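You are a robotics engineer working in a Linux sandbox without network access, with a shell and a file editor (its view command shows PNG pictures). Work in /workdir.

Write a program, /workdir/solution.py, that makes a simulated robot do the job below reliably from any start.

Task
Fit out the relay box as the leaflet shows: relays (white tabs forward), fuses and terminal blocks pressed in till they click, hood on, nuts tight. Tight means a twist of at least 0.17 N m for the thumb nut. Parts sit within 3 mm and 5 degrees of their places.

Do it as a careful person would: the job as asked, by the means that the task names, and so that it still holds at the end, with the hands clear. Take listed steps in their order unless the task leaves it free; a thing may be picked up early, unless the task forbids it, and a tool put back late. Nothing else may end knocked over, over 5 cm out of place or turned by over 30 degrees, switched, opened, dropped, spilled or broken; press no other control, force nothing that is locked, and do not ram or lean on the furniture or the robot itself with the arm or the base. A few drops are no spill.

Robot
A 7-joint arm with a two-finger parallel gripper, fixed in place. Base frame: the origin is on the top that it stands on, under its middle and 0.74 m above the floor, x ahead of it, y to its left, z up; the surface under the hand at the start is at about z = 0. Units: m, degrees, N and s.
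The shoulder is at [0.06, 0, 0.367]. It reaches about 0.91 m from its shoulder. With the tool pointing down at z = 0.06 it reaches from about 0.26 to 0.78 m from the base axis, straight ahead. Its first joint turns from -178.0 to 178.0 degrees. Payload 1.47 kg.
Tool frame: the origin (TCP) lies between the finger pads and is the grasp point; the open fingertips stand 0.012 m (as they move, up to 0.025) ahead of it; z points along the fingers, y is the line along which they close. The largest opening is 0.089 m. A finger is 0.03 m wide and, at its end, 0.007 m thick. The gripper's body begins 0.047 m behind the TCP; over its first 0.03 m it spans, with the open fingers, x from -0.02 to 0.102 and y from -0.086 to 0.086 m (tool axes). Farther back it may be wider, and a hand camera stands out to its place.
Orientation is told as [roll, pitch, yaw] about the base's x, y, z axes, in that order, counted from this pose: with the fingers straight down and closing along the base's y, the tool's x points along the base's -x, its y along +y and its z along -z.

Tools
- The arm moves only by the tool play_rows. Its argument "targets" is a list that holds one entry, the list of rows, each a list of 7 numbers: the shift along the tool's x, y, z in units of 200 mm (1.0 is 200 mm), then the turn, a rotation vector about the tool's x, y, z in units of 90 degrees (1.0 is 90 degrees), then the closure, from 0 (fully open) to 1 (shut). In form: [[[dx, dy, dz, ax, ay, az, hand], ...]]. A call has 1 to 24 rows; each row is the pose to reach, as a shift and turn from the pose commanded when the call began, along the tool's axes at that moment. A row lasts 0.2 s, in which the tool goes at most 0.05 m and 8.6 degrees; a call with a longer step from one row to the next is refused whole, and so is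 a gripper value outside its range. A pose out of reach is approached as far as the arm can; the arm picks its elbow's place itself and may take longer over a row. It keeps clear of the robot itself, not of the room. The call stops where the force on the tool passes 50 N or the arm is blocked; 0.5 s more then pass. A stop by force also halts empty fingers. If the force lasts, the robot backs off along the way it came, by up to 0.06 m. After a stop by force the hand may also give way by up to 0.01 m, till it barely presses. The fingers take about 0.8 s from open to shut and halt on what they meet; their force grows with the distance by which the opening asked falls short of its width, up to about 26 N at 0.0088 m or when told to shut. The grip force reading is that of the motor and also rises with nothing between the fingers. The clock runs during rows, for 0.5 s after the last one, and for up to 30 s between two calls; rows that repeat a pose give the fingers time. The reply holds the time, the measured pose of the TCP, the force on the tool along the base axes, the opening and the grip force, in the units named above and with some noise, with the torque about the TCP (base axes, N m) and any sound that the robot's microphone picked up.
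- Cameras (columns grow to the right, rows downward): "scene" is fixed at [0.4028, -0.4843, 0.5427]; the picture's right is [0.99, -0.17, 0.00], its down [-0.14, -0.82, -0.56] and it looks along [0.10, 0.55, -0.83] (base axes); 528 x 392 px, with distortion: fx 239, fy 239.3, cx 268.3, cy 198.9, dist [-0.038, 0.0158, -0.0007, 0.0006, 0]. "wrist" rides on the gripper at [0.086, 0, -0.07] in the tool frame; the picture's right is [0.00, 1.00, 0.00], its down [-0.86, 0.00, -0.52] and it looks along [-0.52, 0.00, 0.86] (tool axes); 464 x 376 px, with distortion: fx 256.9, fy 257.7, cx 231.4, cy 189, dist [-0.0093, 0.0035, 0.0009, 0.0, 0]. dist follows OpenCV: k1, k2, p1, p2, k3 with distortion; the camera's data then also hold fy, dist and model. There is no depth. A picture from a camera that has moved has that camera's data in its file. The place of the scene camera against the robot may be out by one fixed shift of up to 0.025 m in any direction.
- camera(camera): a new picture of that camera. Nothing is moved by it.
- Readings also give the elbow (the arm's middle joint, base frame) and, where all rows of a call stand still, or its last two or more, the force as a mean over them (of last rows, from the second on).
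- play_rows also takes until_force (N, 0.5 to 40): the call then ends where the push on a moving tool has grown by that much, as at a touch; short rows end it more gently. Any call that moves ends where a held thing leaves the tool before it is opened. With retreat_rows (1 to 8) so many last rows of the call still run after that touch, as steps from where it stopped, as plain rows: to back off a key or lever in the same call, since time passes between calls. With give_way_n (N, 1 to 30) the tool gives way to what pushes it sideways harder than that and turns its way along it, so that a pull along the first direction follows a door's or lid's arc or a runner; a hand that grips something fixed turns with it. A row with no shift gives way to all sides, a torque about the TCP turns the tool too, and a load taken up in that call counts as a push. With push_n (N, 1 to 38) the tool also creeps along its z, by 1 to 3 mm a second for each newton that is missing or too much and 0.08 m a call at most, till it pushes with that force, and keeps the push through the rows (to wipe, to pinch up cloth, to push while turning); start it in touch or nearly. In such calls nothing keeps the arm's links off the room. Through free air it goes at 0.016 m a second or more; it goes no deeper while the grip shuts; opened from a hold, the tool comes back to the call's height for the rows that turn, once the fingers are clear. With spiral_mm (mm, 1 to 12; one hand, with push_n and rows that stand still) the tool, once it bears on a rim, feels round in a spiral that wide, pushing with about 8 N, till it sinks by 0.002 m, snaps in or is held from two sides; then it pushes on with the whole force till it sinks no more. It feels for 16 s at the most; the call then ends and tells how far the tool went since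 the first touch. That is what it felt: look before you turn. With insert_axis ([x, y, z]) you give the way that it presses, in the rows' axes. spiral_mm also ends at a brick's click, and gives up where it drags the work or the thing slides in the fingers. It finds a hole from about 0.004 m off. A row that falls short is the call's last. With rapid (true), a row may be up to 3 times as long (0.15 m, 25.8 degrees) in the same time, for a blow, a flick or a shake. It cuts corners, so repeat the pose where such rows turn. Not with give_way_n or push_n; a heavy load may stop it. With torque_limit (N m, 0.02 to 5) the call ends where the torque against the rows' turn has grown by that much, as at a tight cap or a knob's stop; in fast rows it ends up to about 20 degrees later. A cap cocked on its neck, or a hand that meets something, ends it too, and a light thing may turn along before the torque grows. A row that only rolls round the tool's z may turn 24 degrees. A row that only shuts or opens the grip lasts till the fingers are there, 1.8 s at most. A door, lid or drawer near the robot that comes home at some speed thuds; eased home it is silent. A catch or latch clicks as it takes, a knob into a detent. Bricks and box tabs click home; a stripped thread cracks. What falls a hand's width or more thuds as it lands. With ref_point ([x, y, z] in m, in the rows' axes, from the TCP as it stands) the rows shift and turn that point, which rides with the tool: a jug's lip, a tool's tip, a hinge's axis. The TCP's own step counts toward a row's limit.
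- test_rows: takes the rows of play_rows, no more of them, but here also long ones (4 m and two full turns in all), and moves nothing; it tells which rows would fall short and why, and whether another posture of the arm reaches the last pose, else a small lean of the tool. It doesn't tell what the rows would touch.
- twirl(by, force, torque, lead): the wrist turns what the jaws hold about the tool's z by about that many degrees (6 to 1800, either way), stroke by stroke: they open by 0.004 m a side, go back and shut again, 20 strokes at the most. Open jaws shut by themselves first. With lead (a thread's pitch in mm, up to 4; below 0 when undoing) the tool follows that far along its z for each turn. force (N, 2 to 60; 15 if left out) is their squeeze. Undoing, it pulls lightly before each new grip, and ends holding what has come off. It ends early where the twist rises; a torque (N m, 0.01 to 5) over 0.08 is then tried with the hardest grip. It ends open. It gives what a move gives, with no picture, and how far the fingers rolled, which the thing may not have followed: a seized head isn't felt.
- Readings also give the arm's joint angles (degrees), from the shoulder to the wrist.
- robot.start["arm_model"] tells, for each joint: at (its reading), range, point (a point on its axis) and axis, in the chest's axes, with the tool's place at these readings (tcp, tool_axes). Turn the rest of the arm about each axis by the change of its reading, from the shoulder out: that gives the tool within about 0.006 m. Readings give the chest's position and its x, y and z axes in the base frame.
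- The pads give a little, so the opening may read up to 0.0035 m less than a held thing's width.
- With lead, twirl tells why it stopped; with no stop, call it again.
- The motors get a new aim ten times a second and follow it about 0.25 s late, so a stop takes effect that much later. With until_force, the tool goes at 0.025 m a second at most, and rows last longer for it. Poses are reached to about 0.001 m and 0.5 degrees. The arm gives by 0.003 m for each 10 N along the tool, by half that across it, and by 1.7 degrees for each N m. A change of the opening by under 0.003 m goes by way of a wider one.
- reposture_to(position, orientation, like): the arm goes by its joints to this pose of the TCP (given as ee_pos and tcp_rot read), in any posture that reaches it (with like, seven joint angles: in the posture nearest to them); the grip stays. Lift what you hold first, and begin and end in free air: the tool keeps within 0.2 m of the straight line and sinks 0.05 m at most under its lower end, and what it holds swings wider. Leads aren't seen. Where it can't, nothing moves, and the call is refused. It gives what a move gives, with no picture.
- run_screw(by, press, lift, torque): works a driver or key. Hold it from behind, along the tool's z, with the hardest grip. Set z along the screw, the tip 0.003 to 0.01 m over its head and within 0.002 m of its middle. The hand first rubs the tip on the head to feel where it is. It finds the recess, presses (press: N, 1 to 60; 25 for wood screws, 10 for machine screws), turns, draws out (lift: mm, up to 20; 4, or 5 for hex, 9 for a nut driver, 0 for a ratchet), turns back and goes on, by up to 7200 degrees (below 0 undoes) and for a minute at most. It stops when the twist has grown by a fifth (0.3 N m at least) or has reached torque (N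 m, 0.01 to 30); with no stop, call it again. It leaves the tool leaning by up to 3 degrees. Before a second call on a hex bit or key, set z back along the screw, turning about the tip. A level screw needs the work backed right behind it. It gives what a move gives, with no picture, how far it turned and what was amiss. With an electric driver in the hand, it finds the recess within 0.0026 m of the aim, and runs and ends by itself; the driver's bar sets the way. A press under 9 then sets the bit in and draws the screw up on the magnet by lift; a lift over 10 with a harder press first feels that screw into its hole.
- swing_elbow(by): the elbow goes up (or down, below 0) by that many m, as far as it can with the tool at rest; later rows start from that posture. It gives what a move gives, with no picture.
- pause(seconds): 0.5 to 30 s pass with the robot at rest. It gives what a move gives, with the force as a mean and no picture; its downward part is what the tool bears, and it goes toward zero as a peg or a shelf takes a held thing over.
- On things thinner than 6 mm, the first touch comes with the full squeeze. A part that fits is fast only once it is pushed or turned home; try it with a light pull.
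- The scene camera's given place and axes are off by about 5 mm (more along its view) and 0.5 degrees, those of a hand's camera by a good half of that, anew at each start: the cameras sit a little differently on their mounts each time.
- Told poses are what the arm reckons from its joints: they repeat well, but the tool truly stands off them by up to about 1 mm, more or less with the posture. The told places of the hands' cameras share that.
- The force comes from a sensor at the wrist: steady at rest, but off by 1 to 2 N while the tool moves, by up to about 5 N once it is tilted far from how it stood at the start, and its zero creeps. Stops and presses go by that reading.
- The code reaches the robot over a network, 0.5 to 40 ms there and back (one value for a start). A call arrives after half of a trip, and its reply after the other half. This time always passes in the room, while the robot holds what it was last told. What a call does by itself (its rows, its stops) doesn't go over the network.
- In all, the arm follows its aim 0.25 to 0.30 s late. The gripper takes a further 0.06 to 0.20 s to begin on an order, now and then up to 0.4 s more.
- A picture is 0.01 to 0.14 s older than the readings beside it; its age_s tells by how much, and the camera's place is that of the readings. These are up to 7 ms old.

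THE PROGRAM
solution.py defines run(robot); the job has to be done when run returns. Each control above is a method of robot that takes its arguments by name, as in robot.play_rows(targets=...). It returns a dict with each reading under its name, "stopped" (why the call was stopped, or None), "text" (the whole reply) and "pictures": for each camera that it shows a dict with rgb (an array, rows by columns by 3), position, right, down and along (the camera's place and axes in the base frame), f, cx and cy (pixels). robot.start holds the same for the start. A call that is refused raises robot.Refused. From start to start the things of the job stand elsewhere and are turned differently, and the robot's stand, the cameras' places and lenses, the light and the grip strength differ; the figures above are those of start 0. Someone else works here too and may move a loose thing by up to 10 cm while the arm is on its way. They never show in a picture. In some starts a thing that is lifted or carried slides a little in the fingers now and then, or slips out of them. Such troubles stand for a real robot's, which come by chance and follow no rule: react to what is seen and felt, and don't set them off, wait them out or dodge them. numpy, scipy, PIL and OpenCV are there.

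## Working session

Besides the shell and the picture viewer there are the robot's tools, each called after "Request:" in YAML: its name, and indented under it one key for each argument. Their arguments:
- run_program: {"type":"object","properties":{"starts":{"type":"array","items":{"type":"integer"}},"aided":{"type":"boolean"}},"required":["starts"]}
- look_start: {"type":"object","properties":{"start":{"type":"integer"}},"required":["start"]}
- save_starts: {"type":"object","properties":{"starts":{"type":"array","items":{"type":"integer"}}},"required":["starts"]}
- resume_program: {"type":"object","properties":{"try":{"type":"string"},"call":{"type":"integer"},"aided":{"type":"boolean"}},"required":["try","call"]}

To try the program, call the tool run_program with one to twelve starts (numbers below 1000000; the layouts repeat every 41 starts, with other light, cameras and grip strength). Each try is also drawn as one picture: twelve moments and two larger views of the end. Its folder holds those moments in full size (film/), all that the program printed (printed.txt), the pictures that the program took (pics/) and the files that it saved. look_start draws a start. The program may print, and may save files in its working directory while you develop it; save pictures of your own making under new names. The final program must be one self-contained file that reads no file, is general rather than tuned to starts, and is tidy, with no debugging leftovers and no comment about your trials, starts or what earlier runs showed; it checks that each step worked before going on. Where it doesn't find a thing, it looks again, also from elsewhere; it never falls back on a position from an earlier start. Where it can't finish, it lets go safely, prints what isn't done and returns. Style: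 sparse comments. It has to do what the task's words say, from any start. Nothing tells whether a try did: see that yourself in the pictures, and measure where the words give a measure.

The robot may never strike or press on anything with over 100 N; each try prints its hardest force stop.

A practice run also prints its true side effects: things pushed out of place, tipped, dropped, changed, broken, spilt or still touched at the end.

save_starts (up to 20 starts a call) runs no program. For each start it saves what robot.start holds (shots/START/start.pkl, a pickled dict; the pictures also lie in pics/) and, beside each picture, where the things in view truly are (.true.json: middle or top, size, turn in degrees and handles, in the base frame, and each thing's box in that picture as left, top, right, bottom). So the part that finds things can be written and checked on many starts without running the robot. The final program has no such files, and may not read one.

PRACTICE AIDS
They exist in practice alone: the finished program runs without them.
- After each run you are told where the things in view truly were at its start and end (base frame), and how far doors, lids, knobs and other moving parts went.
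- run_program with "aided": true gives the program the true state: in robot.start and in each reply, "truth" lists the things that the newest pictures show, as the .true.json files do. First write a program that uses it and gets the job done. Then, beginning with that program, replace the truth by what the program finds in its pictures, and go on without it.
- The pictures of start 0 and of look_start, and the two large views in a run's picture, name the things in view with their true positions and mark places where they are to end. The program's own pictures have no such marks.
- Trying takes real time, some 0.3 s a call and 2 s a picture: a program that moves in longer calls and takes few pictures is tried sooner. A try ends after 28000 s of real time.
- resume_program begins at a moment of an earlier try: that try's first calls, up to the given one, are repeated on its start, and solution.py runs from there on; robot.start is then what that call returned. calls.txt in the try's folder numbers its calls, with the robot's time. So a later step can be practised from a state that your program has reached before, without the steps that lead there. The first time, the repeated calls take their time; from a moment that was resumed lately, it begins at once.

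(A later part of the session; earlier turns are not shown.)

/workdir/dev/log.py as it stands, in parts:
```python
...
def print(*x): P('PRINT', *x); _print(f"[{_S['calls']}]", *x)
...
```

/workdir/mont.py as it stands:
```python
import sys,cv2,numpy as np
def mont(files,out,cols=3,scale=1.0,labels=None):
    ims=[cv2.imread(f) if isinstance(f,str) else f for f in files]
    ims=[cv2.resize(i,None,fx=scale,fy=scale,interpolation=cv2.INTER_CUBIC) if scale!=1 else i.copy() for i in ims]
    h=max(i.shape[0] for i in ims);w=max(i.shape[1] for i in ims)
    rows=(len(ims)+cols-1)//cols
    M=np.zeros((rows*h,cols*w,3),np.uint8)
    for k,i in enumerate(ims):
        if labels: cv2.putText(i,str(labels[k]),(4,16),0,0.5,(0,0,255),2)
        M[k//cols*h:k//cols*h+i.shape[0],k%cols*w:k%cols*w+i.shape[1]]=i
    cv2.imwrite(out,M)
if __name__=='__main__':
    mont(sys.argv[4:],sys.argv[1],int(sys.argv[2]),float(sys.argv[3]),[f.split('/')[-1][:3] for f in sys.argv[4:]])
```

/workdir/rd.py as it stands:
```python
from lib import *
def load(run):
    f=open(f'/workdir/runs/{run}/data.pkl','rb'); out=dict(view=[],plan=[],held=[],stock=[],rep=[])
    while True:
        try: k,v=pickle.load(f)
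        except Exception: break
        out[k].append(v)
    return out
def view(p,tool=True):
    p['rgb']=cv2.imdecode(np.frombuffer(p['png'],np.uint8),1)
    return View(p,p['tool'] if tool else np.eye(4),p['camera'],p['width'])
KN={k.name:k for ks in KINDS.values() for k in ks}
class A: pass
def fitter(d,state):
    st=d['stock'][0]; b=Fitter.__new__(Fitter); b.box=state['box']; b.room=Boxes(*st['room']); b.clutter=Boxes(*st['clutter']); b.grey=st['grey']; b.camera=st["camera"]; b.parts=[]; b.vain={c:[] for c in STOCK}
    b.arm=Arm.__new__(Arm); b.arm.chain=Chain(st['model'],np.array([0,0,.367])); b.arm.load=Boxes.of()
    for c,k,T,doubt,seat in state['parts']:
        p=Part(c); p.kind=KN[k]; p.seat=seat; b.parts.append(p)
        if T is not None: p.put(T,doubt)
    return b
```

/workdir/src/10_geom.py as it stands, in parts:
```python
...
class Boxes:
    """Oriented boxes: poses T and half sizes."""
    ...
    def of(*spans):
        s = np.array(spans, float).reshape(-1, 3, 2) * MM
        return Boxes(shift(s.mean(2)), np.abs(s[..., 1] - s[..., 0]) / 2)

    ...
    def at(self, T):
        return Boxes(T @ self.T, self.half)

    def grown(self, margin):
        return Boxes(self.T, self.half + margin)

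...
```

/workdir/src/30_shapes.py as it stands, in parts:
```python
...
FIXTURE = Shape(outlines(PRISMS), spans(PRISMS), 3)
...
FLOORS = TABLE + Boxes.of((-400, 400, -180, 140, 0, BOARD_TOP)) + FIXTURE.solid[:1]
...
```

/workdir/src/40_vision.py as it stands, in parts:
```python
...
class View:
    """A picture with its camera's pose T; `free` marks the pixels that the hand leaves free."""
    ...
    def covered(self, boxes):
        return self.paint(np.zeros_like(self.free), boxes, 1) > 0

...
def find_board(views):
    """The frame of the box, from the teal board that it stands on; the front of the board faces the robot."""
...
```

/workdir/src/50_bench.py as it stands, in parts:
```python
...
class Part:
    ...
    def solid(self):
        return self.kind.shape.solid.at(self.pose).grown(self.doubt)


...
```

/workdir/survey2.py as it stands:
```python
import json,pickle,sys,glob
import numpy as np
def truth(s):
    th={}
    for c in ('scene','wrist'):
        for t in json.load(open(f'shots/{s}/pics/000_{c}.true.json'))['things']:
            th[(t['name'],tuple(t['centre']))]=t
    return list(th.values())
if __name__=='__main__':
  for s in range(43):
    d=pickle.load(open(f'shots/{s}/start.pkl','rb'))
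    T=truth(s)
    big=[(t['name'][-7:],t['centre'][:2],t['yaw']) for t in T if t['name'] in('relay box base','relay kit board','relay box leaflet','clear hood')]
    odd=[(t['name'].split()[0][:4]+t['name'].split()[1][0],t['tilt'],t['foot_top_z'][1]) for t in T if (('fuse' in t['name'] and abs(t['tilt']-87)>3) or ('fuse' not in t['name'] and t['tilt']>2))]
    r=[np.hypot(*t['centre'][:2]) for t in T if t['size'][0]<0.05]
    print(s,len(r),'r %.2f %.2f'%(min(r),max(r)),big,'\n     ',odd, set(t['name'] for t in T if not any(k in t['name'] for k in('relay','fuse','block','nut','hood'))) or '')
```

```bash
cd /workdir; cat src/20_arm.py
```

```text
# ---------------------------------------------------------------- the robot

WIDEST = 0.0887
BACK = 0.04
CEILING = 0.45
STAND = Boxes.of((-175, 140, -130, 220, 68, 102), (-115, 115, -50, 50, 0, 70), (-50, 50, -115, 115, 0, 70),
                 (-90, 90, -90, 90, 0, 70), (-130, -60, 138, 208, 100, 1400))
LOW = Boxes.of((-2000, 2000, -2000, 2000, -100, 38))
COLUMN = Boxes.of((5, 115, -55, 55, 100, 300), (-5, 125, -65, 65, 100, 115), (-15, 135, -75, 75, 300, 420))
BODY = (Boxes.of((-23, 23, -58, 58, -80, -47), (-31, 31, -57, 57, -120, -80), (-40, 40, -58, 55, -200, -120),
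                 (-64, -30, -19, 19, -129, -88), (30, 85, -7, 7, -135, -95))
        + Boxes.of((-16, 16, -17, 17, -32, 1)).at(shift(0.086, 0, -0.07) @ turn("y", -31)))


def fingertip(width):
    """How far the fingertips stand ahead of the TCP at this opening."""
    return np.sqrt(0.055 ** 2 - (width / 2 - 0.009) ** 2) - 0.030


def fingers(width, inner=None):
    """Both fingers (pads first), swept from the opening `inner` to `width`."""
    a, b, z = (width if inner is None else inner) / 2 / MM, width / 2 / MM, fingertip(width) / MM
    return Boxes.of(*[(-x, x, s * a, s * (b + thick), z - back, z - front)
                      for x, thick, front, back in ((15.5, 6.6, 0, 9), (15.5, 9.5, 9, 44), (10.5, 14, 9, 24),
                                                    (10.5, 15.5, 24, 44), (18, 21, 42, 56), (18, 38, 54, 66),
                                                    (12, 54, 62, 92))
                      for s in (-1, 1)])


def hand(width, inner=None):
    """The hand with the margins that it needs."""
    f = fingers(width, inner)
    return f[:8].grown(0.6 * MM) + f[8:].grown(2 * MM) + BODY.grown(4 * MM)


def backed(tool, way=BACK):
    return tool @ shift(0, 0, -way)


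def raised(tool, way=BACK):
    return shift(0, 0, way) @ tool


def lifted(tool):
    return shift(unit(UP - tool[:3, 2]) * BACK) @ tool


def strays(poses, aside, under):
    """Whether poses go this far from the line between their ends, or this far under the lower end."""
    p, a, b = poses[:, :3, 3], poses[0, :3, 3], poses[-1, :3, 3]
    foot = a + np.clip((p - a) @ (b - a) / (norm(b - a) ** 2 + 1e-9), 0, 1)[:, None] * (b - a)
    return norm(p - foot).max() > aside or p[:, 2].min() < min(a[2], b[2]) - under


class Chain:
    """Kinematics of the arm, whose axes run z, y, z, y, z, y, z when it stands straight up."""

    def __init__(self, model, chest):
        points, axes = np.array(model["point"]), unit(np.array(model["axis"]))
        tool = shift(model["tcp"])
        tool[:3, :3] = np.array(model["tool_axes"]).T
        for i in range(6, -1, -1):
            back = about(points[i], nudge(np.r_[0, 0, 0, -axes[i] * np.radians(model["at"][i])]))
            points[i + 1:] = apply(back, points[i + 1:])
            tool = back @ tool
        tool[:3, :3] = np.round(tool[:3, :3])
        self.points, self.tool = points + chest, shift(chest) @ tool
        self.range = np.array(model["range"])

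    def links(self, q):
        T, out = np.eye(4), []
        for i, axis in enumerate("zyzyzyz"):
            T = T @ about(self.points[i], turn(axis, q[..., i]))
            out.append(T)
        return out

    def pose(self, q):
        return self.links(q)[6] @ self.tool

    def ease(self, q):
        """How far postures are from singular ones: the least singular value of the Jacobian."""
        links, columns = self.links(q), []
        tcp = (links[6] @ self.tool)[..., :3, 3]
        for T, point, axis in zip(links, self.points, (2, 1, 2, 1, 2, 1, 2)):
            lever = tcp - T[..., :3, :3] @ point - T[..., :3, 3]
            columns.append(np.concatenate([np.cross(T[..., :3, axis], lever), 0.1 * T[..., :3, axis]], -1))
        return np.linalg.svd(np.stack(columns, -1), compute_uv=False)[..., -1]

    def gap(self, q, obstacles):
        """Clearance of the forearm and wrist from the obstacles, and of the hand from the upper arm."""
        L, P = self.links(q), self.points
        at = lambda i, p: L[i][..., :3, :3] @ p + L[i][..., :3, 3]
        side = np.array([0, 0.04, 0])
        balls = [(at(3, P[3]), 0.095), (at(5, P[5] + side), 0.055), (at(5, P[5] - side), 0.055),
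                 (at(5, P[6]), 0.048), (at(5, P[6] - 0.06 * UP), 0.05), (at(5, P[6] - 0.11 * UP), 0.05)]
        balls += [(at(3, P[4] - d * UP), 0.058) for d in (0.07, 0.14, 0.21, 0.28)]
        gap = np.min([obstacles.distance(c).min(-1) - r for c, r in balls], 0)
        for p, r in (((0.097, 0, -0.088), 0.025), ((0, 0, -0.1), 0.06), ((0, 0, -0.01), 0.04)):
            c = at(6, apply(self.tool, p))
            for u in (0.3, 0.6, 0.9):
                gap = np.minimum(gap, norm(c - at(2, P[1] + u * (P[3] - P[1]))) - r - 0.065)
            for d in (0.08, 0.16, 0.24):
                gap = np.minimum(gap, norm(c - at(3, P[4] - d * UP)) - r - 0.055)
        return gap

    def postures(self, poses):
        """All elbow-out solutions over a grid of the last joint, and what each costs."""
        S, E, W, F = self.points[[1, 3, 5, 6]]
        q7 = np.tile(np.arange(-170, 171, 4.0), 2)
        flip = np.arange(len(q7)) >= len(q7) / 2
        L6 = (poses @ inv(self.tool))[:, None] @ about(F, turn("z", -q7))
        d = L6[..., :3, :3] @ W + L6[..., :3, 3] - S
        a, b = E - S, W - E
        cos = (norm(d) ** 2 - a @ a - b @ b) / (2 * norm(a) * norm(b))
        straight = np.degrees(np.arctan2(a[0], a[2]) - np.arctan2(b[0], b[2]))
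        q4 = straight + np.degrees(np.arccos(np.clip(cos, -1, 1)))
        back = turn("y", -q4)[..., :3, :3]
        v = back @ a + b
        y6 = L6[..., :3, 1]
        sin = -(d * y6).sum(-1) / v[..., 0]
        q5 = np.degrees(np.arcsin(np.clip(sin, -1, 1)))
        q5 = np.where(flip, (360 - q5) % 360 - 180, q5)
        R5 = turn("z", q5)[..., :3, :3]

        def frame(u, w):
            u, n = unit(u), unit(np.cross(u, w))
            return np.stack([u, n, np.cross(u, n)], -1)
        R4 = frame(d, y6) @ frame(v, R5[..., 1]).swapaxes(-1, -2)
        R6, R3 = (R4 @ R5).swapaxes(-1, -2) @ L6[..., :3, :3], R4 @ back
        q6 = np.degrees(np.arctan2(R6[..., 0, 2], R6[..., 2, 2]))
        s = np.where(R3[..., 2, 0] > 0, -1, 1)
        q1 = heading(s[..., None] * R3[..., 2])
        q3 = np.degrees(np.arctan2(s * R3[..., 2, 1], -s * R3[..., 2, 0]))
        q = np.stack([q1, s * lean(R3), q3, q4, q5, q6, q7 + 0 * q1], -1)
        room = np.minimum(q - self.range[:, 0], self.range[:, 1] - q)
        elbow = (R3 @ a) * [1, 1, 0]
        aside = np.abs(np.cross(unit(d * [1, 1, 0]), elbow)[..., 2])
        cost = ((aside / 0.12) ** 2 + (np.maximum(20 - room, 0) ** 2).sum(-1) / 150 + (q5 / 130) ** 2
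                + (np.maximum(straight + 25 - q4, 0) / 10) ** 2 + (np.maximum(np.abs(q6) - 105, 0) / 15) ** 2
                + np.maximum(0.1 - (R3 @ a)[..., 2], 0) * 20 + (np.maximum(45 - np.hypot(np.abs(q5) - 90, q6), 0) / 25) ** 2)
        good = (np.abs(sin) <= 1) & (q4 > straight + 7) & (cos > -1) & (room.min(-1) > 1.5)
        return q, np.where(good, cost, np.inf)

    def solve(self, poses, near=0, pull=0):
        """The best posture for each pose, and its cost (inf where there is none); `pull` draws the joints to `near`."""
        poses = np.reshape(poses, (-1, 4, 4))
        near = np.broadcast_to(near, (len(poses), 7))
        best, costs = np.zeros((len(poses), 7)), np.zeros(len(poses))
        for i in range(0, len(poses), 200):
            q, cost = self.postures(poses[i:i + 200])
            way = np.abs(q - near[i:i + 200, None]) * pull
            cost = cost + way.max(-1) / 120 + way.sum(-1) / 400
            pick = np.arange(len(q)), cost.argmin(1)
            best[i:i + 200], costs[i:i + 200] = q[pick], cost[pick]
        return best, costs


class Arm:
    """Motion. Keeps the commanded pose, since rows count from it."""

    def __init__(self, robot):
        self.robot, self.heard = robot, ""
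        self.chain = Chain(robot.start["arm_model"], np.array(robot.start["chest position"]))
        self.read(robot.start)
        self.aim = self.pose.copy()
        self.closure = float(np.clip(1 - self.width / WIDEST, 0, 1))
        self.load, self.dice = Boxes.of(), np.random.default_rng(0)

    def read(self, reply):
        self.reply = reply
        self.pose = shift(reply["ee_pos"])
        self.pose[:3, :3] = Rotation.from_euler("xyz", reply["tcp_rot"], degrees=True).as_matrix() @ DOWN[:3, :3]
        self.joints = np.array(reply["joint angles"], float)
        self.width = reply["gripper_width"]
        self.stopped = reply["stopped"]
        self.heard += str(reply.get("heard") or "")

    def call(self, name, **arguments):
        try:
            self.read(getattr(self.robot, name)(**arguments))
        except self.robot.Refused as refusal:
            raise Trouble(f"{name} was refused: {refusal}") from None

    def rows(self, poses):
        steps = offset(self.aim, np.array(poses)) / np.repeat([0.2, np.pi / 2], 3)
        return [[[*map(float, step), self.closure] for step in steps]]

    def play(self, poses, **options):
        start = self.aim
        self.call("play_rows", targets=self.rows(poses), **options)
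        way, angle = apart(self.pose, poses[-1])
        if self.stopped and "row's line" in self.stopped:
            line = np.concatenate([start[None], between(start, poses[-1], 400)])
            self.aim = line[np.argmin(apart(line, self.pose)[0] + 1e-4 * apart(line, self.pose)[1])]
        elif self.stopped or "push_n" in options or "give_way_n" in options or way > 0.004 or angle > 2:
            self.aim = self.pose.copy()
        else:
            self.aim = poses[-1].copy()

    def line(self, goal, step=0.03, settle=0, **options):
        """Goes straight; tells whether it arrived."""
        way, angle = apart(self.aim, goal)
        poses = [*between(self.aim, goal, int(max(way / step, angle / 7.5)) + 1)] + [goal] * settle
        for i in range(0, len(poses), 24):
            self.play(poses[i:i + 24], **options)
            if self.stopped or apart(self.aim, poses[i:i + 24][-1])[0] > 0.004:
                return False
        way, angle = apart(self.pose, goal)
        return way < 0.003 and angle < 2

    def grip(self, width):
        closure = float(np.clip(1 - width / WIDEST, 0, 1))
        if closure != self.closure:
            self.closure = closure
            self.play([self.aim])

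    def swing(self, pose, q):
        """Goes by the joints, in stages over which the tool keeps near a straight way; tells whether it arrived."""
        path = np.linspace(self.joints, q, 41)
        curve = np.concatenate([self.chain.pose(path[:-1]), pose[None]])

        def straight(T):
            up = T[:, 2, :3]
            tipped = norm(up - unit(np.linspace(up[0], up[-1], len(T)))).max() > np.radians(9)
            return not strays(T, 0.17, 0.04) and not (tipped and len(self.load.T))

        self.stopped, i = None, 0
        while i < 40:
            i = next((j for j in range(40, i, -1) if straight(curve[i:j + 1])), i + 1)
            rpy = Rotation.from_matrix((curve[i] @ DOWN)[:3, :3]).as_euler("xyz", degrees=True)
            try:
                self.call("reposture_to", position=curve[i, :3, 3].tolist(), orientation=rpy.tolist(), like=path[i].tolist())
            except Trouble:
                return False
            arrived = not self.stopped and apart(self.pose, curve[i])[0] < 0.004
            self.aim = (curve[i] if arrived else self.pose).copy()
            if not arrived or i < 40 and np.abs(self.joints - path[i]).max() > 25:
                return False
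        return True

    def outline(self):
        return hand(self.width) + self.load

    def gates(self, pose, q, obstacles, need, arm_need):
        """The pose itself, and poses in free air from which a straight move leads to it; each with its posture."""
        chain, shape = self.chain, self.outline()
        found, outward = [(pose, q)], unit((pose[:3, 3] - chain.points[0]) * [1, 1, 0])
        ways = ((0.13, 0), (0.18, 0), (0.15, 0.07), (0.24, 0), (0.22, 0.12), (0.08, 0.12), (0.32, 0.04), (0.2, -0.1))
        shifted = [shift(away * outward + max(height - pose[2, 3], 0) * UP) @ pose for height, away in ways]
        bent = [chain.pose(q + [0, shoulder, 0, elbow, 0, 0, 0]) for shoulder, elbow in ((-15, 0), (0, -15), (-15, -15), (0, -30))]
        for T in shifted[:3] + [backed(pose, 0.06)] + bent + shifted[3:]:
            (near,), (cost,) = chain.solve(T, q, 20)
            if (apart(T, pose)[0] > 0.01 and -MM < T[2, 3] - pose[2, 3] < max(0.35 - pose[2, 3], MM) and cost < 35
                    and chain.gap(near, obstacles) > arm_need and shape.gap(between(pose, T, 10), obstacles, 0.02).min() > need):
                found.append((T, near))
        return found

    def detours(self, start, end):
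        """Postures in free air, strewn about the way between two others; those on short ways first."""
        chain, share = self.chain, self.dice.uniform(0.1, 0.9, (1500, 1))
        q = start + share * (end - start)
        bearing = heading(chain.pose(q[::3])[:, :3, 3] - chain.points[0])
        q[::3, :6] = np.c_[bearing, np.tile([0, 0, 120, 0, 55], (len(bearing), 1))]
        q += self.dice.normal(size=q.shape) * [15, 20, 20, 25, 25, 45, 10] * self.dice.uniform(0.2, 1.3, share.shape)
        height = chain.pose(q)[:, 2, 3]
        q = q[(q > chain.range[:, 0] + 10).all(1) & (q < chain.range[:, 1] - 10).all(1) & (height > 0.12) & (height < CEILING)]
        return q[np.argsort(norm(q - start) + norm(q - end))]

    def route(self, goal, posture, obstacles, refused, underway):
        """Legs (pose, posture or None for a straight one) that keep clear of the obstacles.

        With a load the arm refuses to pass singular postures, so the way then keeps off them if it can.
        """
        chain, shape = self.chain, self.outline()
        room = shape.gap([self.aim, goal], obstacles, 0.02).min()
        need = min(room / 2, room - MM)
        arm_need = min(0.01, chain.gap(np.array([self.joints, posture]), obstacles).min() - 0.005)
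        top = max(CEILING, self.aim[2, 3], goal[2, 3]) + 0.03

        def sweeps(q0, q1, ease):
            q = np.linspace(q0, q1, int(np.abs(q1 - q0).max() / 3) + 3)
            T = chain.pose(q)
            return (not any(np.abs(np.r_[q0, q1] - pair).max() < 12 for pair in refused)
                    and T[:, 2, 3].max() < top and not strays(T, 0.35, 0.04) and (not ease or chain.ease(q).min() > ease)
                    and chain.gap(q, obstacles).min() > arm_need and shape.gap(T, obstacles + LOW, 0.02).min() > max(need, 0.012))

        def link(via, paths, ease):
            """The nearest of the paths that can go on to a posture, with that leg added."""
            for path in sorted(paths, key=lambda path: norm(path[-1][1] - via) + 25 * len(path))[:4]:
                if sweeps(path[-1][1], via, ease):
                    return path + [(chain.pose(via), via)]

        way, angle = apart(self.aim, goal)
        if angle < 40 and way < 0.2 and np.abs(posture - self.joints).max() < 45 and not refused:
            if shape.gap(between(self.aim, goal, 12), obstacles, 0.02).min() > need:
                return [(goal, None)]
        exits, entries = (self.gates(*end, obstacles, need, arm_need) for end in ((self.aim, self.joints), (goal, posture)))
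        (akin,), (cost,) = chain.solve(goal, self.joints, 4)
        if len(self.load.T) and abs(akin[4] - posture[4]) > 60 and cost < 12 and chain.gap(akin, obstacles) > 0.04:
            entries += self.gates(goal, akin, obstacles, need, arm_need)
        for ease, starts in product((0.017, 0.012, 0) if len(self.load.T) else (0,), [exits[:1]] * underway + [exits]):
            heads, tails = ([[gate] for gate in gates if sweeps(gate[1], gate[1], ease)] for gates in (starts, entries))
            order = sorted(product(range(len(heads)), range(len(tails))), key=sum)
            path = next((heads[i] + tails[j] for i, j in order if sweeps(heads[i][0][1], tails[j][0][1], ease)), None)
            for via in self.detours(self.joints, posture)[:500] if heads and tails and not path else ():
                head, tail = (link(via, paths, ease) for paths in (heads, tails)) if sweeps(via, via, ease) else (None, None)
                if head and tail:
                    path = head + tail[-2::-1]
                    break
                heads, tails = heads + [head] * bool(head), tails + [tail] * bool(tail)
            if path:
                return [(path[0][0], None)] * (path[0][0] is not self.aim) + path[1:] + [(goal, None)] * (path[-1][0] is not goal)
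        raise Trouble("no clear way")

    def travel(self, goal, posture, obstacles):
        """Goes through free air to a pose. After a straight leg it plans anew, since the arm then picks its posture."""
        refused = []
        for attempt in range(12):
            legs = self.route(goal, posture, obstacles, refused, attempt > 1)
            for count, (pose, q) in enumerate(legs, 1):
                pair = np.zeros(14) if q is None else np.r_[self.joints, q]
                arrived = self.line(pose, 0.04, settle=1) if q is None else self.swing(pose, q)
                if self.stopped:
                    raise (Mishap if "left the tool" in self.stopped else Trouble)(self.stopped)
                if arrived and count == len(legs):
                    return
                refused += [pair, np.roll(pair, 7)] * (not arrived)
                if q is None or not arrived:
                    break
            if len(refused) > 10:
                break
        raise Trouble("no clear way")
```

```bash
cd /workdir; export OMP_NUM_THREADS=1 OPENBLAS_NUM_THREADS=1; cat layouts.py | head -30; cat > t_cast.py <<'E'
from lib import *
import glob
np.set_printoptions(precision=2,suppress=True,linewidth=200)
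rows=[]
for f in sorted(glob.glob('shots/*/start.pkl'),key=lambda f:int(f.split('/')[1])):
    st=pickle.load(open(f,'rb')); V=[View(p) for p in st['pictures'].values()]
    sc,B=find_board(V); out=[]
    for v in V:
        board=FLOORS[1:2].grown([-.01,-.01,0]).at(B); m=v.covered(board)&~v.covered(FIXTURE.solid.at(B))&(v.free>0)
        front=v.covered(Boxes.of((-400,400,-330,-200,-1,0)).at(B))&(v.free>0)
        out+= [np.median(v.tints[m],0) if m.sum()>500 else np.full(3,np.nan), np.median(v.tints[front],0) if front.sum()>500 else np.full(3,np.nan)]
    print(f.split('/')[1],'%.2f'%sc,*out); rows.append(np.concatenate(out))
rows=np.array(rows); print(np.nanmin(rows,0),np.nanmedian(rows,0),np.nanmax(rows,0),np.nanstd(rows,0),sep='\n')
E
python t_cast.py 2>&1 | tail -92
```

```text
from survey2 import truth
from vis0 import *
def boardpose(s):
    for ss in (s%41,s%41+41):
        try: T=truth(ss)
        except FileNotFoundError: continue
        for nm,off in (('relay kit board',0),('relay box base',0.02),('relay box leaflet',0.268)):
            for t in T:
                if t['name']==nm:
                    R=rz(t['yaw']); return R,np.array([*t['centre'][:2],0])-R@[0,off,0],nm
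    man={6:(180,.38,-.32),13:(180,.38,-.32),22:(0,.32,.32)}
    if s%41 in man:
        a,x,y=man[s%41]; return rz(a),np.array([x,y,0]),'man'
if __name__=='__main__':
    allp=[]
    for s in range(41):
        b=boardpose(s)
        if b is None: print(s,None); continue
        R,B,nm=b
        d=pickle.load(open(f'shots/{s}/start.pkl','rb'))
        T=truth(s)
        P=np.array([R.T@(np.array(t['centre'])-B) for t in T if t['size'][0]<0.05]); allp.append(P)
        rs=[np.hypot(t['centre'][0]-0.06,t['centre'][1]) for t in T if t['size'][0]<0.05]
        h=[t for t in T if 'hood' in t['name']][0]
        print(s,'yaw',round(np.degrees(np.arctan2(R[1,0],R[0,0]))),'robot',np.round(-R.T@B,2)[:2],'x %.2f %.2f y %.2f %.2f'%(P[:,0].min(),P[:,0].max(),P[:,1].min(),P[:,1].max()),'rs %.2f %.2f'%(min(rs),max(rs)),'hood',np.round(R.T@(np.array(h['centre'])-B),2)[:2],'cam',np.round(R.T@(d['pictures']['scene']['position']-B),2),'tcp',np.round(R.T@(np.array(d['ee_pos'])-B),2))
0 0.40 [4.81 0.14 0.02] [ 5.26 -0.14 -0.15] [4.86 0.25 0.07] [ 5.27 -0.05 -0.12]
1 0.43 [4.79 0.25 0.1 ] [ 5.22 -0.05 -0.09] [4.81 0.26 0.11] [nan nan nan]
2 0.43 [4.75 0.19 0.08] [ 4.54 -0.05 -0.02] [4.9  0.18 0.04] [nan nan nan]
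3 0.47 [4.87 0.26 0.11] [ 5.24 -0.03 -0.09] [4.77 0.27 0.09] [ 5.22 -0.03 -0.1 ]
4 0.44 [4.78 0.19 0.05] [ 5.22 -0.08 -0.14] [5.08 0.19 0.07] [nan nan nan]
5 0.42 [4.78 0.17 0.  ] [ 4.6  -0.09 -0.17] [4.82 0.19 0.04] [nan nan nan]
6 0.46 [4.95 0.19 0.07] [ 5.28 -0.07 -0.12] [4.91 0.21 0.07] [ 5.31 -0.06 -0.11]
7 0.52 [4.92 0.23 0.07] [ 5.31 -0.05 -0.12] [4.8  0.25 0.08] [nan nan nan]
8 0.50 [4.86 0.23 0.07] [ 5.31 -0.05 -0.11] [4.76 0.23 0.09] [ 5.18 -0.07 -0.11]
9 0.37 [4.74 0.16 0.03] [ 5.2  -0.1  -0.16] [5.09 0.18 0.04] [ 5.47 -0.05 -0.15]
10 0.45 [4.86 0.2  0.07] [ 4.61 -0.02  0.03] [4.88 0.24 0.07] [ 5.19 -0.06 -0.12]
11 0.47 [4.9  0.22 0.06] [ 5.29 -0.06 -0.13] [4.79 0.21 0.03] [ 5.26 -0.07 -0.16]
12 0.50 [4.76 0.24 0.06] [ 5.1  -0.05 -0.13] [4.85 0.25 0.08] [ 5.22 -0.05 -0.12]
13 0.55 [4.79 0.26 0.1 ] [ 5.24 -0.04 -0.11] [4.89 0.24 0.1 ] [ 4.64 -0.03 -0.06]
14 0.51 [4.9  0.19 0.03] [ 5.27 -0.08 -0.15] [4.93 0.24 0.06] [ 5.4  -0.04 -0.13]
15 0.48 [4.84 0.2  0.06] [ 4.66 -0.03  0.  ] [4.73 0.2  0.05] [ 5.12 -0.1  -0.16]
16 0.48 [4.87 0.24 0.07] [ 5.33 -0.06 -0.12] [4.89 0.21 0.08] [nan nan nan]
17 0.50 [4.78 0.26 0.09] [ 5.23 -0.03 -0.11] [4.91 0.21 0.07] [ 5.27 -0.06 -0.12]
18 0.48 [4.78 0.22 0.1 ] [ 5.19 -0.06 -0.09] [4.9  0.28 0.12] [ 5.31 -0.01 -0.07]
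19 0.48 [4.77 0.22 0.08] [ 4.45 -0.    0.03] [4.78 0.23 0.05] [ 5.29 -0.06 -0.15]
20 0.47 [4.86 0.19 0.05] [ 5.33 -0.09 -0.12] [4.9  0.17 0.06] [nan nan nan]
21 0.47 [4.85 0.19 0.01] [ 5.13 -0.07 -0.16] [4.85 0.2  0.01] [ 5.19 -0.09 -0.18]
22 0.42 [4.93 0.21 0.06] [ 5.23 -0.06 -0.13] [4.97 0.23 0.07] [ 5.31 -0.07 -0.12]
23 0.52 [4.87 0.3  0.11] [ 5.31  0.02 -0.06] [4.92 0.24 0.06] [ 5.3  -0.05 -0.14]
24 0.45 [4.78 0.18 0.08] [ 4.55 -0.05 -0.03] [4.93 0.23 0.08] [ 5.26 -0.07 -0.11]
25 0.42 [4.88 0.19 0.11] [ 5.2  -0.08 -0.09] [4.77 0.22 0.12] [ 5.23 -0.06 -0.08]
26 0.51 [4.85 0.21 0.06] [ 5.29 -0.06 -0.14] [4.88 0.19 0.05] [ 5.27 -0.07 -0.14]
27 0.46 [4.65 0.21 0.06] [ 5.06 -0.09 -0.13] [4.91 0.2  0.06] [ 5.04 -0.05 -0.12]
28 0.53 [4.84 0.26 0.1 ] [ 5.14 -0.02 -0.09] [4.95 0.21 0.02] [ 5.32 -0.08 -0.16]
29 0.46 [4.82 0.26 0.11] [ 4.98 -0.   -0.04] [4.7  0.22 0.09] [nan nan nan]
30 0.49 [4.78 0.22 0.03] [ 4.53 -0.02 -0.03] [4.85 0.23 0.01] [nan nan nan]
31 0.52 [4.9  0.23 0.06] [ 5.33 -0.06 -0.12] [4.93 0.29 0.09] [ 5.34 -0.02 -0.1 ]
32 0.51 [4.85 0.23 0.08] [ 5.16 -0.08 -0.12] [4.67 0.25 0.09] [ 5.05 -0.05 -0.11]
33 0.46 [4.71 0.22 0.07] [ 5.24 -0.06 -0.12] [4.94 0.2  0.07] [ 5.41 -0.07 -0.13]
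34 0.42 [5.06 0.22 0.11] [ 5.36 -0.05 -0.08] [4.77 0.22 0.07] [ 5.12 -0.08 -0.12]
35 0.40 [4.59 0.16 0.05] [ 5.02 -0.12 -0.14] [4.69 0.24 0.11] [nan nan nan]
36 0.48 [4.82 0.24 0.11] [ 5.11 -0.03 -0.07] [4.77 0.19 0.08] [ 5.17 -0.09 -0.12]
37 0.43 [4.84 0.17 0.03] [ 5.16 -0.08 -0.15] [4.95 0.17 0.03] [nan nan nan]
38 0.48 [4.77 0.24 0.07] [ 5.24 -0.04 -0.1 ] [4.9  0.2  0.05] [ 5.15 -0.08 -0.14]
39 0.46 [4.6  0.26 0.12] [ 5.07 -0.02 -0.08] [4.87 0.22 0.11] [nan nan nan]
40 0.44 [4.78 0.15 0.02] [ 5.08 -0.12 -0.17] [4.83 0.16 0.04] [nan nan nan]
41 0.50 [4.97 0.19 0.05] [ 5.28 -0.08 -0.14] [4.89 0.21 0.04] [ 5.26 -0.07 -0.15]
42 0.46 [5.01 0.21 0.08] [ 4.88 -0.06 -0.11] [4.93 0.26 0.14] [ 5.24 -0.04 -0.06]
102 0.44 [4.77 0.22 0.09] [ 5.17 -0.06 -0.1 ] [5.01 0.15 0.09] [nan nan nan]
106 0.42 [4.84 0.2  0.07] [ 5.15 -0.06 -0.12] [4.91 0.13 0.05] [nan nan nan]
123 0.51 [4.89 0.23 0.04] [ 5.24 -0.07 -0.15] [5.   0.25 0.04] [ 5.38 -0.05 -0.14]
124 0.43 [4.72 0.21 0.06] [ 5.22 -0.07 -0.13] [4.84 0.2  0.06] [ 5.37 -0.09 -0.14]
125 0.45 [4.95 0.25 0.11] [ 5.13 -0.   -0.06] [4.98 0.23 0.1 ] [ 5.34 -0.05 -0.1 ]
126 0.50 [4.67 0.29 0.11] [ 5.13 -0.02 -0.1 ] [4.74 0.21 0.07] [ 5.17 -0.07 -0.12]
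127 0.45 [4.67 0.18 0.06] [ 5.17 -0.08 -0.12] [4.86 0.2  0.08] [ 5.27 -0.07 -0.11]
128 0.49 [4.75 0.22 0.03] [ 5.21 -0.07 -0.15] [4.8  0.24 0.03] [nan nan nan]
129 0.52 [4.98 0.21 0.07] [ 5.32 -0.06 -0.12] [4.94 0.17 0.06] [ 5.38 -0.09 -0.13]
130 0.47 [4.71 0.28 0.09] [4.94 0.03 0.  ] [4.74 0.21 0.11] [nan nan nan]
131 0.48 [4.72 0.24 0.1 ] [4.58 0.01 0.04] [4.83 0.22 0.07] [ 5.23 -0.07 -0.11]
132 0.44 [4.77 0.18 0.07] [ 5.   -0.08 -0.09] [4.8  0.22 0.09] [ 5.14 -0.08 -0.11]
133 0.46 [4.81 0.2  0.08] [ 5.05 -0.06 -0.03] [4.8  0.22 0.09] [ 5.18 -0.07 -0.1 ]
134 0.43 [4.85 0.19 0.07] [ 5.24 -0.07 -0.11] [4.83 0.22 0.07] [ 5.27 -0.08 -0.13]
135 0.49 [4.61 0.2  0.04] [ 5.05 -0.09 -0.15] [4.79 0.2  0.05] [ 5.23 -0.09 -0.15]
136 0.45 [4.88 0.15 0.02] [ 5.18 -0.11 -0.17] [4.88 0.16 0.03] [ 5.27 -0.11 -0.16]
137 0.51 [5.02 0.21 0.1 ] [ 5.33 -0.06 -0.09] [4.96 0.25 0.1 ] [ 5.37 -0.03 -0.07]
138 0.47 [4.87 0.26 0.05] [ 4.64  0.02 -0.03] [4.77 0.24 0.03] [nan nan nan]
139 0.48 [4.64 0.2  0.06] [ 4.92 -0.07 -0.13] [4.96 0.2  0.06] [ 5.36 -0.07 -0.13]
140 0.50 [4.75 0.26 0.09] [ 5.26 -0.03 -0.11] [4.85 0.2  0.05] [ 5.33 -0.08 -0.15]
141 0.50 [4.79 0.22 0.03] [ 5.25 -0.07 -0.15] [ 4.94  0.18 -0.01] [nan nan nan]
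142 0.46 [4.72 0.21 0.07] [ 5.23 -0.06 -0.09] [4.8  0.21 0.07] [nan nan nan]
143 0.51 [4.78 0.2  0.11] [ 5.13 -0.08 -0.08] [4.85 0.23 0.08] [ 5.23 -0.07 -0.12]
144 0.44 [4.39 0.17 0.02] [ 4.91 -0.07 -0.18] [4.83 0.18 0.03] [ 5.26 -0.1  -0.16]
145 0.44 [4.94 0.21 0.04] [ 4.84 -0.01  0.  ] [4.84 0.21 0.  ] [ 5.27 -0.08 -0.18]
146 0.47 [4.83 0.21 0.06] [ 5.17 -0.07 -0.13] [4.91 0.23 0.07] [ 5.36 -0.06 -0.12]
147 0.42 [4.63 0.24 0.08] [ 5.08 -0.05 -0.12] [4.98 0.15 0.07] [nan nan nan]
148 0.52 [4.67 0.24 0.09] [ 5.17 -0.05 -0.1 ] [4.88 0.24 0.07] [ 5.29 -0.04 -0.13]
149 0.46 [4.74 0.2  0.1 ] [ 5.04 -0.06 -0.09] [4.74 0.24 0.1 ] [ 5.13 -0.06 -0.1 ]
150 0.46 [4.81 0.27 0.1 ] [ 5.25 -0.03 -0.09] [4.89 0.22 0.08] [nan nan nan]
151 0.45 [4.84 0.19 0.02] [ 5.3  -0.08 -0.15] [4.89 0.1  0.01] [nan nan nan]
152 0.47 [4.7  0.2  0.07] [ 5.16 -0.1  -0.13] [4.95 0.2  0.07] [ 5.32 -0.08 -0.12]
153 0.52 [4.88 0.23 0.08] [ 4.58 -0.04 -0.09] [4.9  0.17 0.03] [ 5.2  -0.12 -0.15]
154 0.46 [4.89 0.2  0.11] [ 5.15 -0.03  0.01] [4.78 0.22 0.07] [ 5.25 -0.07 -0.13]
155 0.51 [4.87 0.22 0.07] [ 5.1  -0.05 -0.11] [4.94 0.23 0.06] [ 5.26 -0.07 -0.13]
156 0.43 [4.88 0.17 0.03] [ 4.69 -0.06 -0.02] [4.72 0.2  0.02] [ 5.18 -0.09 -0.17]
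157 0.36 [4.64 0.11 0.06] [ 5.01 -0.06 -0.13] [4.92 0.23 0.08] [ 5.21 -0.07 -0.11]
158 0.49 [4.9  0.21 0.08] [ 4.63 -0.    0.  ] [4.69 0.22 0.07] [ 5.04 -0.07 -0.13]
159 0.44 [4.96 0.17 0.03] [ 5.2  -0.07 -0.09] [5.   0.22 0.05] [ 5.42 -0.07 -0.13]
160 0.45 [4.5  0.21 0.13] [ 4.91 -0.05 -0.05] [4.86 0.24 0.14] [nan nan nan]
161 0.48 [4.74 0.22 0.1 ] [ 4.52 -0.04 -0.07] [4.71 0.24 0.11] [ 5.15 -0.06 -0.08]
162 0.39 [4.86 0.15 0.05] [ 5.25 -0.13 -0.15] [4.96 0.17 0.04] [ 5.37 -0.1  -0.15]
[ 4.39  0.11  0.    4.45 -0.14 -0.18  4.67  0.1  -0.01  4.64 -0.12 -0.18]
[ 4.81  0.21  0.07  5.16 -0.06 -0.11  4.88  0.22  0.07  5.26 -0.07 -0.12]
[ 5.06  0.3   0.13  5.36  0.03  0.04  5.09  0.29  0.14  5.47 -0.01 -0.06]
[0.11 0.03 0.03 0.24 0.03 0.05 0.09 0.03 0.03 0.12 0.02 0.03]
```

```bash
cd /workdir; cat sub.py; cat t_stock2.py; cat src/10_geom.py | sed -n 1,184p
```

```text
def sub(f,a,b):
    f=f if '/' in f else [p for p in __import__('glob').glob('/workdir/src/'+f+'*')][0]
    s=open(f).read(); assert s.count(a)==1,(f,a,s.count(a)); open(f,'w').write(s.replace(a,b))
def swap(f,a,b,new):
    f=[p for p in __import__('glob').glob('/workdir/src/'+f+'*')][0]
    s=open(f).read(); i=s.index(a); j=s.index(b,i) if b else len(s); open(f,'w').write(s[:i]+new+s[j:])
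from rd import *
from t_spot import colour_of
from multiprocessing import Pool
import glob
cv2.setNumThreads(1)
def truth(run):
    s=int(run.split('start')[1])%41; T={}
    for c in ('scene','wrist'):
        for t in json.load(open(f'/workdir/shots/{s}/pics/000_{c}.true.json'))['things']:
            if 'size' in t and (t['size'][0]<.05 or 'hood' in t['name']): T[t['name'],tuple(t['centre'])]=t
    return list(T.values())
def one(run):
    d=load(run); st=d['stock'][0]; b=fitter(d,st); b.parts=[Part(c) for c,n in STOCK.items() for _ in range(n)]
    V=[]
    for p in d['view']:
        if 'find_fixture' in p['who']: p['camera']=st['camera']; V.append(view(p))
    T=truth(run); log=[]; old=b.locate
    def err(p,pose,kind):
        P=apply(pose,kind.corners); c=(P.max(0)+P.min(0))/2
        return min([norm(c-t['centre'])*1e3 for t in T if colour_of(t['name'])==p.colour]+[999])
    def loc(p,v,c):
        r=old(p,v,c); log.append((run,p.colour,r[0],err(p,r[2],r[1]),len(v),apply(inv(b.box),r[2][:3,3])*1e3)); return r
    b.locate=loc; t0=time.time(); b.take_stock(V[-9:]); out=f'{run} {time.time()-t0:.0f}s n{len(log)} T{len(T)} '
    for p in b.parts:
        if p.pose is None: out+=f'| {p} LOST '
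        elif err(p,p.pose,p.kind)>6: out+=f'| {p} e{err(p,p.pose,p.kind):.0f} {apply(inv(b.box),p.last)*1e3}'
    return out,log
if __name__=='__main__':
    runs=sys.argv[1:] or [r.split('/')[-1] for r in sorted(glob.glob('runs/01[78]_start*'))]
    L=[]
    for o,l in Pool(2).imap(one,runs): print(o,flush=True); L+=l
    pickle.dump(L,open('/tmp/stock2.pkl','wb'))
    for c in STOCK:
        g=np.array([l[2] for l in L if l[1]==c and l[3]<8]); f=np.array([l[2] for l in L if l[1]==c and l[3]>=8]+[-1])
        print(c,'true',len(g),np.sort(g)[:6],'med %.2f'%np.median(g),'false',len(f)-1,np.sort(f)[::-1][:8])
"""Fits out the relay box: relays, fuses, terminal blocks, hood, thumb nuts.

Poses are 4x4 matrices in the base frame, in metres; shapes are given in mm.
"""
import re
from collections import namedtuple
from contextlib import suppress
from itertools import islice, product

import cv2
import numpy as np
from scipy.spatial import ConvexHull
from scipy.spatial.transform import Rotation

MM = 1e-3
UP = np.array([0.0, 0.0, 1.0])
DOWN = np.diag([-1.0, 1.0, -1.0, 1.0])
CORNERS = np.array(list(product((-1, 1), repeat=3)), float)


class Trouble(Exception):
    """A step did not work; the caller may try another way."""


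class Mishap(Trouble):
    """A part was moved or slipped, through no fault of the way it was handled."""


# ---------------------------------------------------------------- geometry

def turn(axis, degrees):
    a = np.radians(degrees)
    i, j = {"x": (1, 2), "y": (2, 0), "z": (0, 1)}[axis]
    T = np.tile(np.eye(4), np.shape(a) + (1, 1))
    T[..., i, i] = T[..., j, j] = np.cos(a)
    T[..., j, i] = np.sin(a)
    T[..., i, j] = -np.sin(a)
    return T


def shift(*xyz):
    xyz = np.asarray(xyz[0] if len(xyz) == 1 else xyz, float)
    T = np.tile(np.eye(4), xyz.shape[:-1] + (1, 1))
    T[..., :3, 3] = xyz
    return T


def nudge(step):
    """The pose for a shift (first three) and a rotation vector (last three)."""
    T = shift(step[..., :3])
    T[..., :3, :3] = Rotation.from_rotvec(step[..., 3:]).as_matrix()
    return T


def offset(A, B):
    """The inverse of nudge, for the pose B as seen from A."""
    D = inv(A) @ B
    return np.concatenate([D[..., :3, 3], Rotation.from_matrix(D[..., :3, :3]).as_rotvec()], -1)


def moved(T, step):
    """Shifts a pose and turns it about its origin, both along the outer axes."""
    out = nudge(step) @ T
    out[..., :3, 3] = T[..., :3, 3] + step[..., :3]
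    return out


def motion(A, B):
    """The step that takes A to B by `moved`."""
    rotation = Rotation.from_matrix(B[..., :3, :3] @ A[..., :3, :3].swapaxes(-1, -2))
    return np.concatenate([(B - A)[..., :3, 3], rotation.as_rotvec()], -1)


def inv(T):
    return np.linalg.inv(T)


def apply(T, points):
    return np.asarray(points) @ T[:3, :3].T + T[:3, 3]


def norm(v):
    return np.linalg.norm(v, axis=-1)


def unit(v):
    return v / (norm(v)[..., None] + 1e-12)


def apart(A, B):
    """Distance and angle (degrees) between poses."""
    cos = ((A[..., :3, :3] * B[..., :3, :3]).sum((-1, -2)) - 1) / 2
    return norm(A[..., :3, 3] - B[..., :3, 3]), np.degrees(np.arccos(np.clip(cos, -1, 1)))


def lean(T):
    return np.degrees(np.arccos(np.clip(T[..., 2, 2], -1, 1)))


def heading(v):
    return np.degrees(np.arctan2(v[..., 1], v[..., 0]))


def level(T, z):
    return shift(T[0, 3], T[1, 3], z) @ turn("z", heading(T[:3, 0]))


def between(A, B, count):
    return A @ nudge(np.linspace(0, 1, count + 1)[1:, None] * offset(A, B))


def about(point, T):
    return shift(point) @ T @ shift(-np.asarray(point))


class Boxes:
    """Oriented boxes: poses T and half sizes."""

    def __init__(self, T, half):
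        self.T, self.half = T, half

    @staticmethod
    def of(*spans):
        s = np.array(spans, float).reshape(-1, 3, 2) * MM
        return Boxes(shift(s.mean(2)), np.abs(s[..., 1] - s[..., 0]) / 2)

    def __add__(self, other):
        return Boxes(np.concatenate([self.T, other.T]), np.concatenate([self.half, other.half]))

    def __getitem__(self, index):
        return Boxes(self.T[index], self.half[index])

    def at(self, T):
        return Boxes(T @ self.T, self.half)

    def grown(self, margin):
        return Boxes(self.T, self.half + margin)

    def corners(self):
        local = CORNERS * self.half[:, None]
        return local @ self.T[:, :3, :3].transpose(0, 2, 1) + self.T[:, None, :3, 3]

    def local(self, points):
        R = self.T[:, :3, :3]
        flat = np.reshape(points, (-1, 3)) @ R.transpose(1, 0, 2).reshape(3, -1)
        return flat.reshape(np.shape(points)[:-1] + (len(R), 3)) - np.einsum("mi,mij->mj", self.T[:, :3, 3], R)

    def distance(self, points):
        return norm(np.maximum(np.abs(self.local(points)) - self.half, 0))

    def hide(self, eye, points):
        """Whether a box lies between the eye and each point."""
        a, b = self.local(eye), self.local(points)
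        d = np.where(np.abs(b - a) < 1e-9, 1e-9, b - a)
        t0, t1 = (-self.half - a) / d, (self.half - a) / d
        enter, leave = np.minimum(t0, t1).max(-1), np.maximum(t0, t1).min(-1)
        return ((enter < leave) & (enter < 1) & (leave > 0)).any(-1)

    def gap(self, poses, others, cap=0.01):
        """Least separation (below 0: overlap) from the others, for each pose of these boxes."""
        poses = np.reshape(poses, (-1, 4, 4))
        if len(poses) > 400:
            return np.concatenate([self.gap(poses[i:i + 400], others, cap) for i in range(0, len(poses), 400)])
        result = np.full(len(poses), float(cap))
        if not len(poses):
            return result
        T = poses[:, None] @ self.T
        k, n, m = np.nonzero(others.distance(T[..., :3, 3]) - norm(self.half)[:, None] < cap)
        A, B, a, b = T[k, n], others.T[m], self.half[n], others.half[m]
        R = A[:, :3, :3].transpose(0, 2, 1) @ B[:, :3, :3]
        t = np.einsum("pi,pij->pj", B[:, :3, 3] - A[:, :3, 3], A[:, :3, :3])
        Q = np.abs(R)
        sep = np.maximum((np.abs(t) - a - np.einsum("pij,pj->pi", Q, b)).max(1),
                         (np.abs(np.einsum("pi,pij->pj", t, R)) - b - np.einsum("pij,pi->pj", Q, a)).max(1))
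        for i, j in product(range(3), repeat=2):
            i1, i2, j1, j2 = (i + 1) % 3, (i + 2) % 3, (j + 1) % 3, (j + 2) % 3
            s = (np.abs(t[:, i2] * R[:, i1, j] - t[:, i1] * R[:, i2, j])
                 - a[:, i1] * Q[:, i2, j] - a[:, i2] * Q[:, i1, j] - b[:, j1] * Q[:, i, j2] - b[:, j2] * Q[:, i, j1])
            length = np.sqrt(np.maximum(1 - R[:, i, j] ** 2, 1e-12))
            sep = np.where(length > 0.02, np.maximum(sep, s / length), sep)
        np.minimum.at(result, k, sep)
        return result
```

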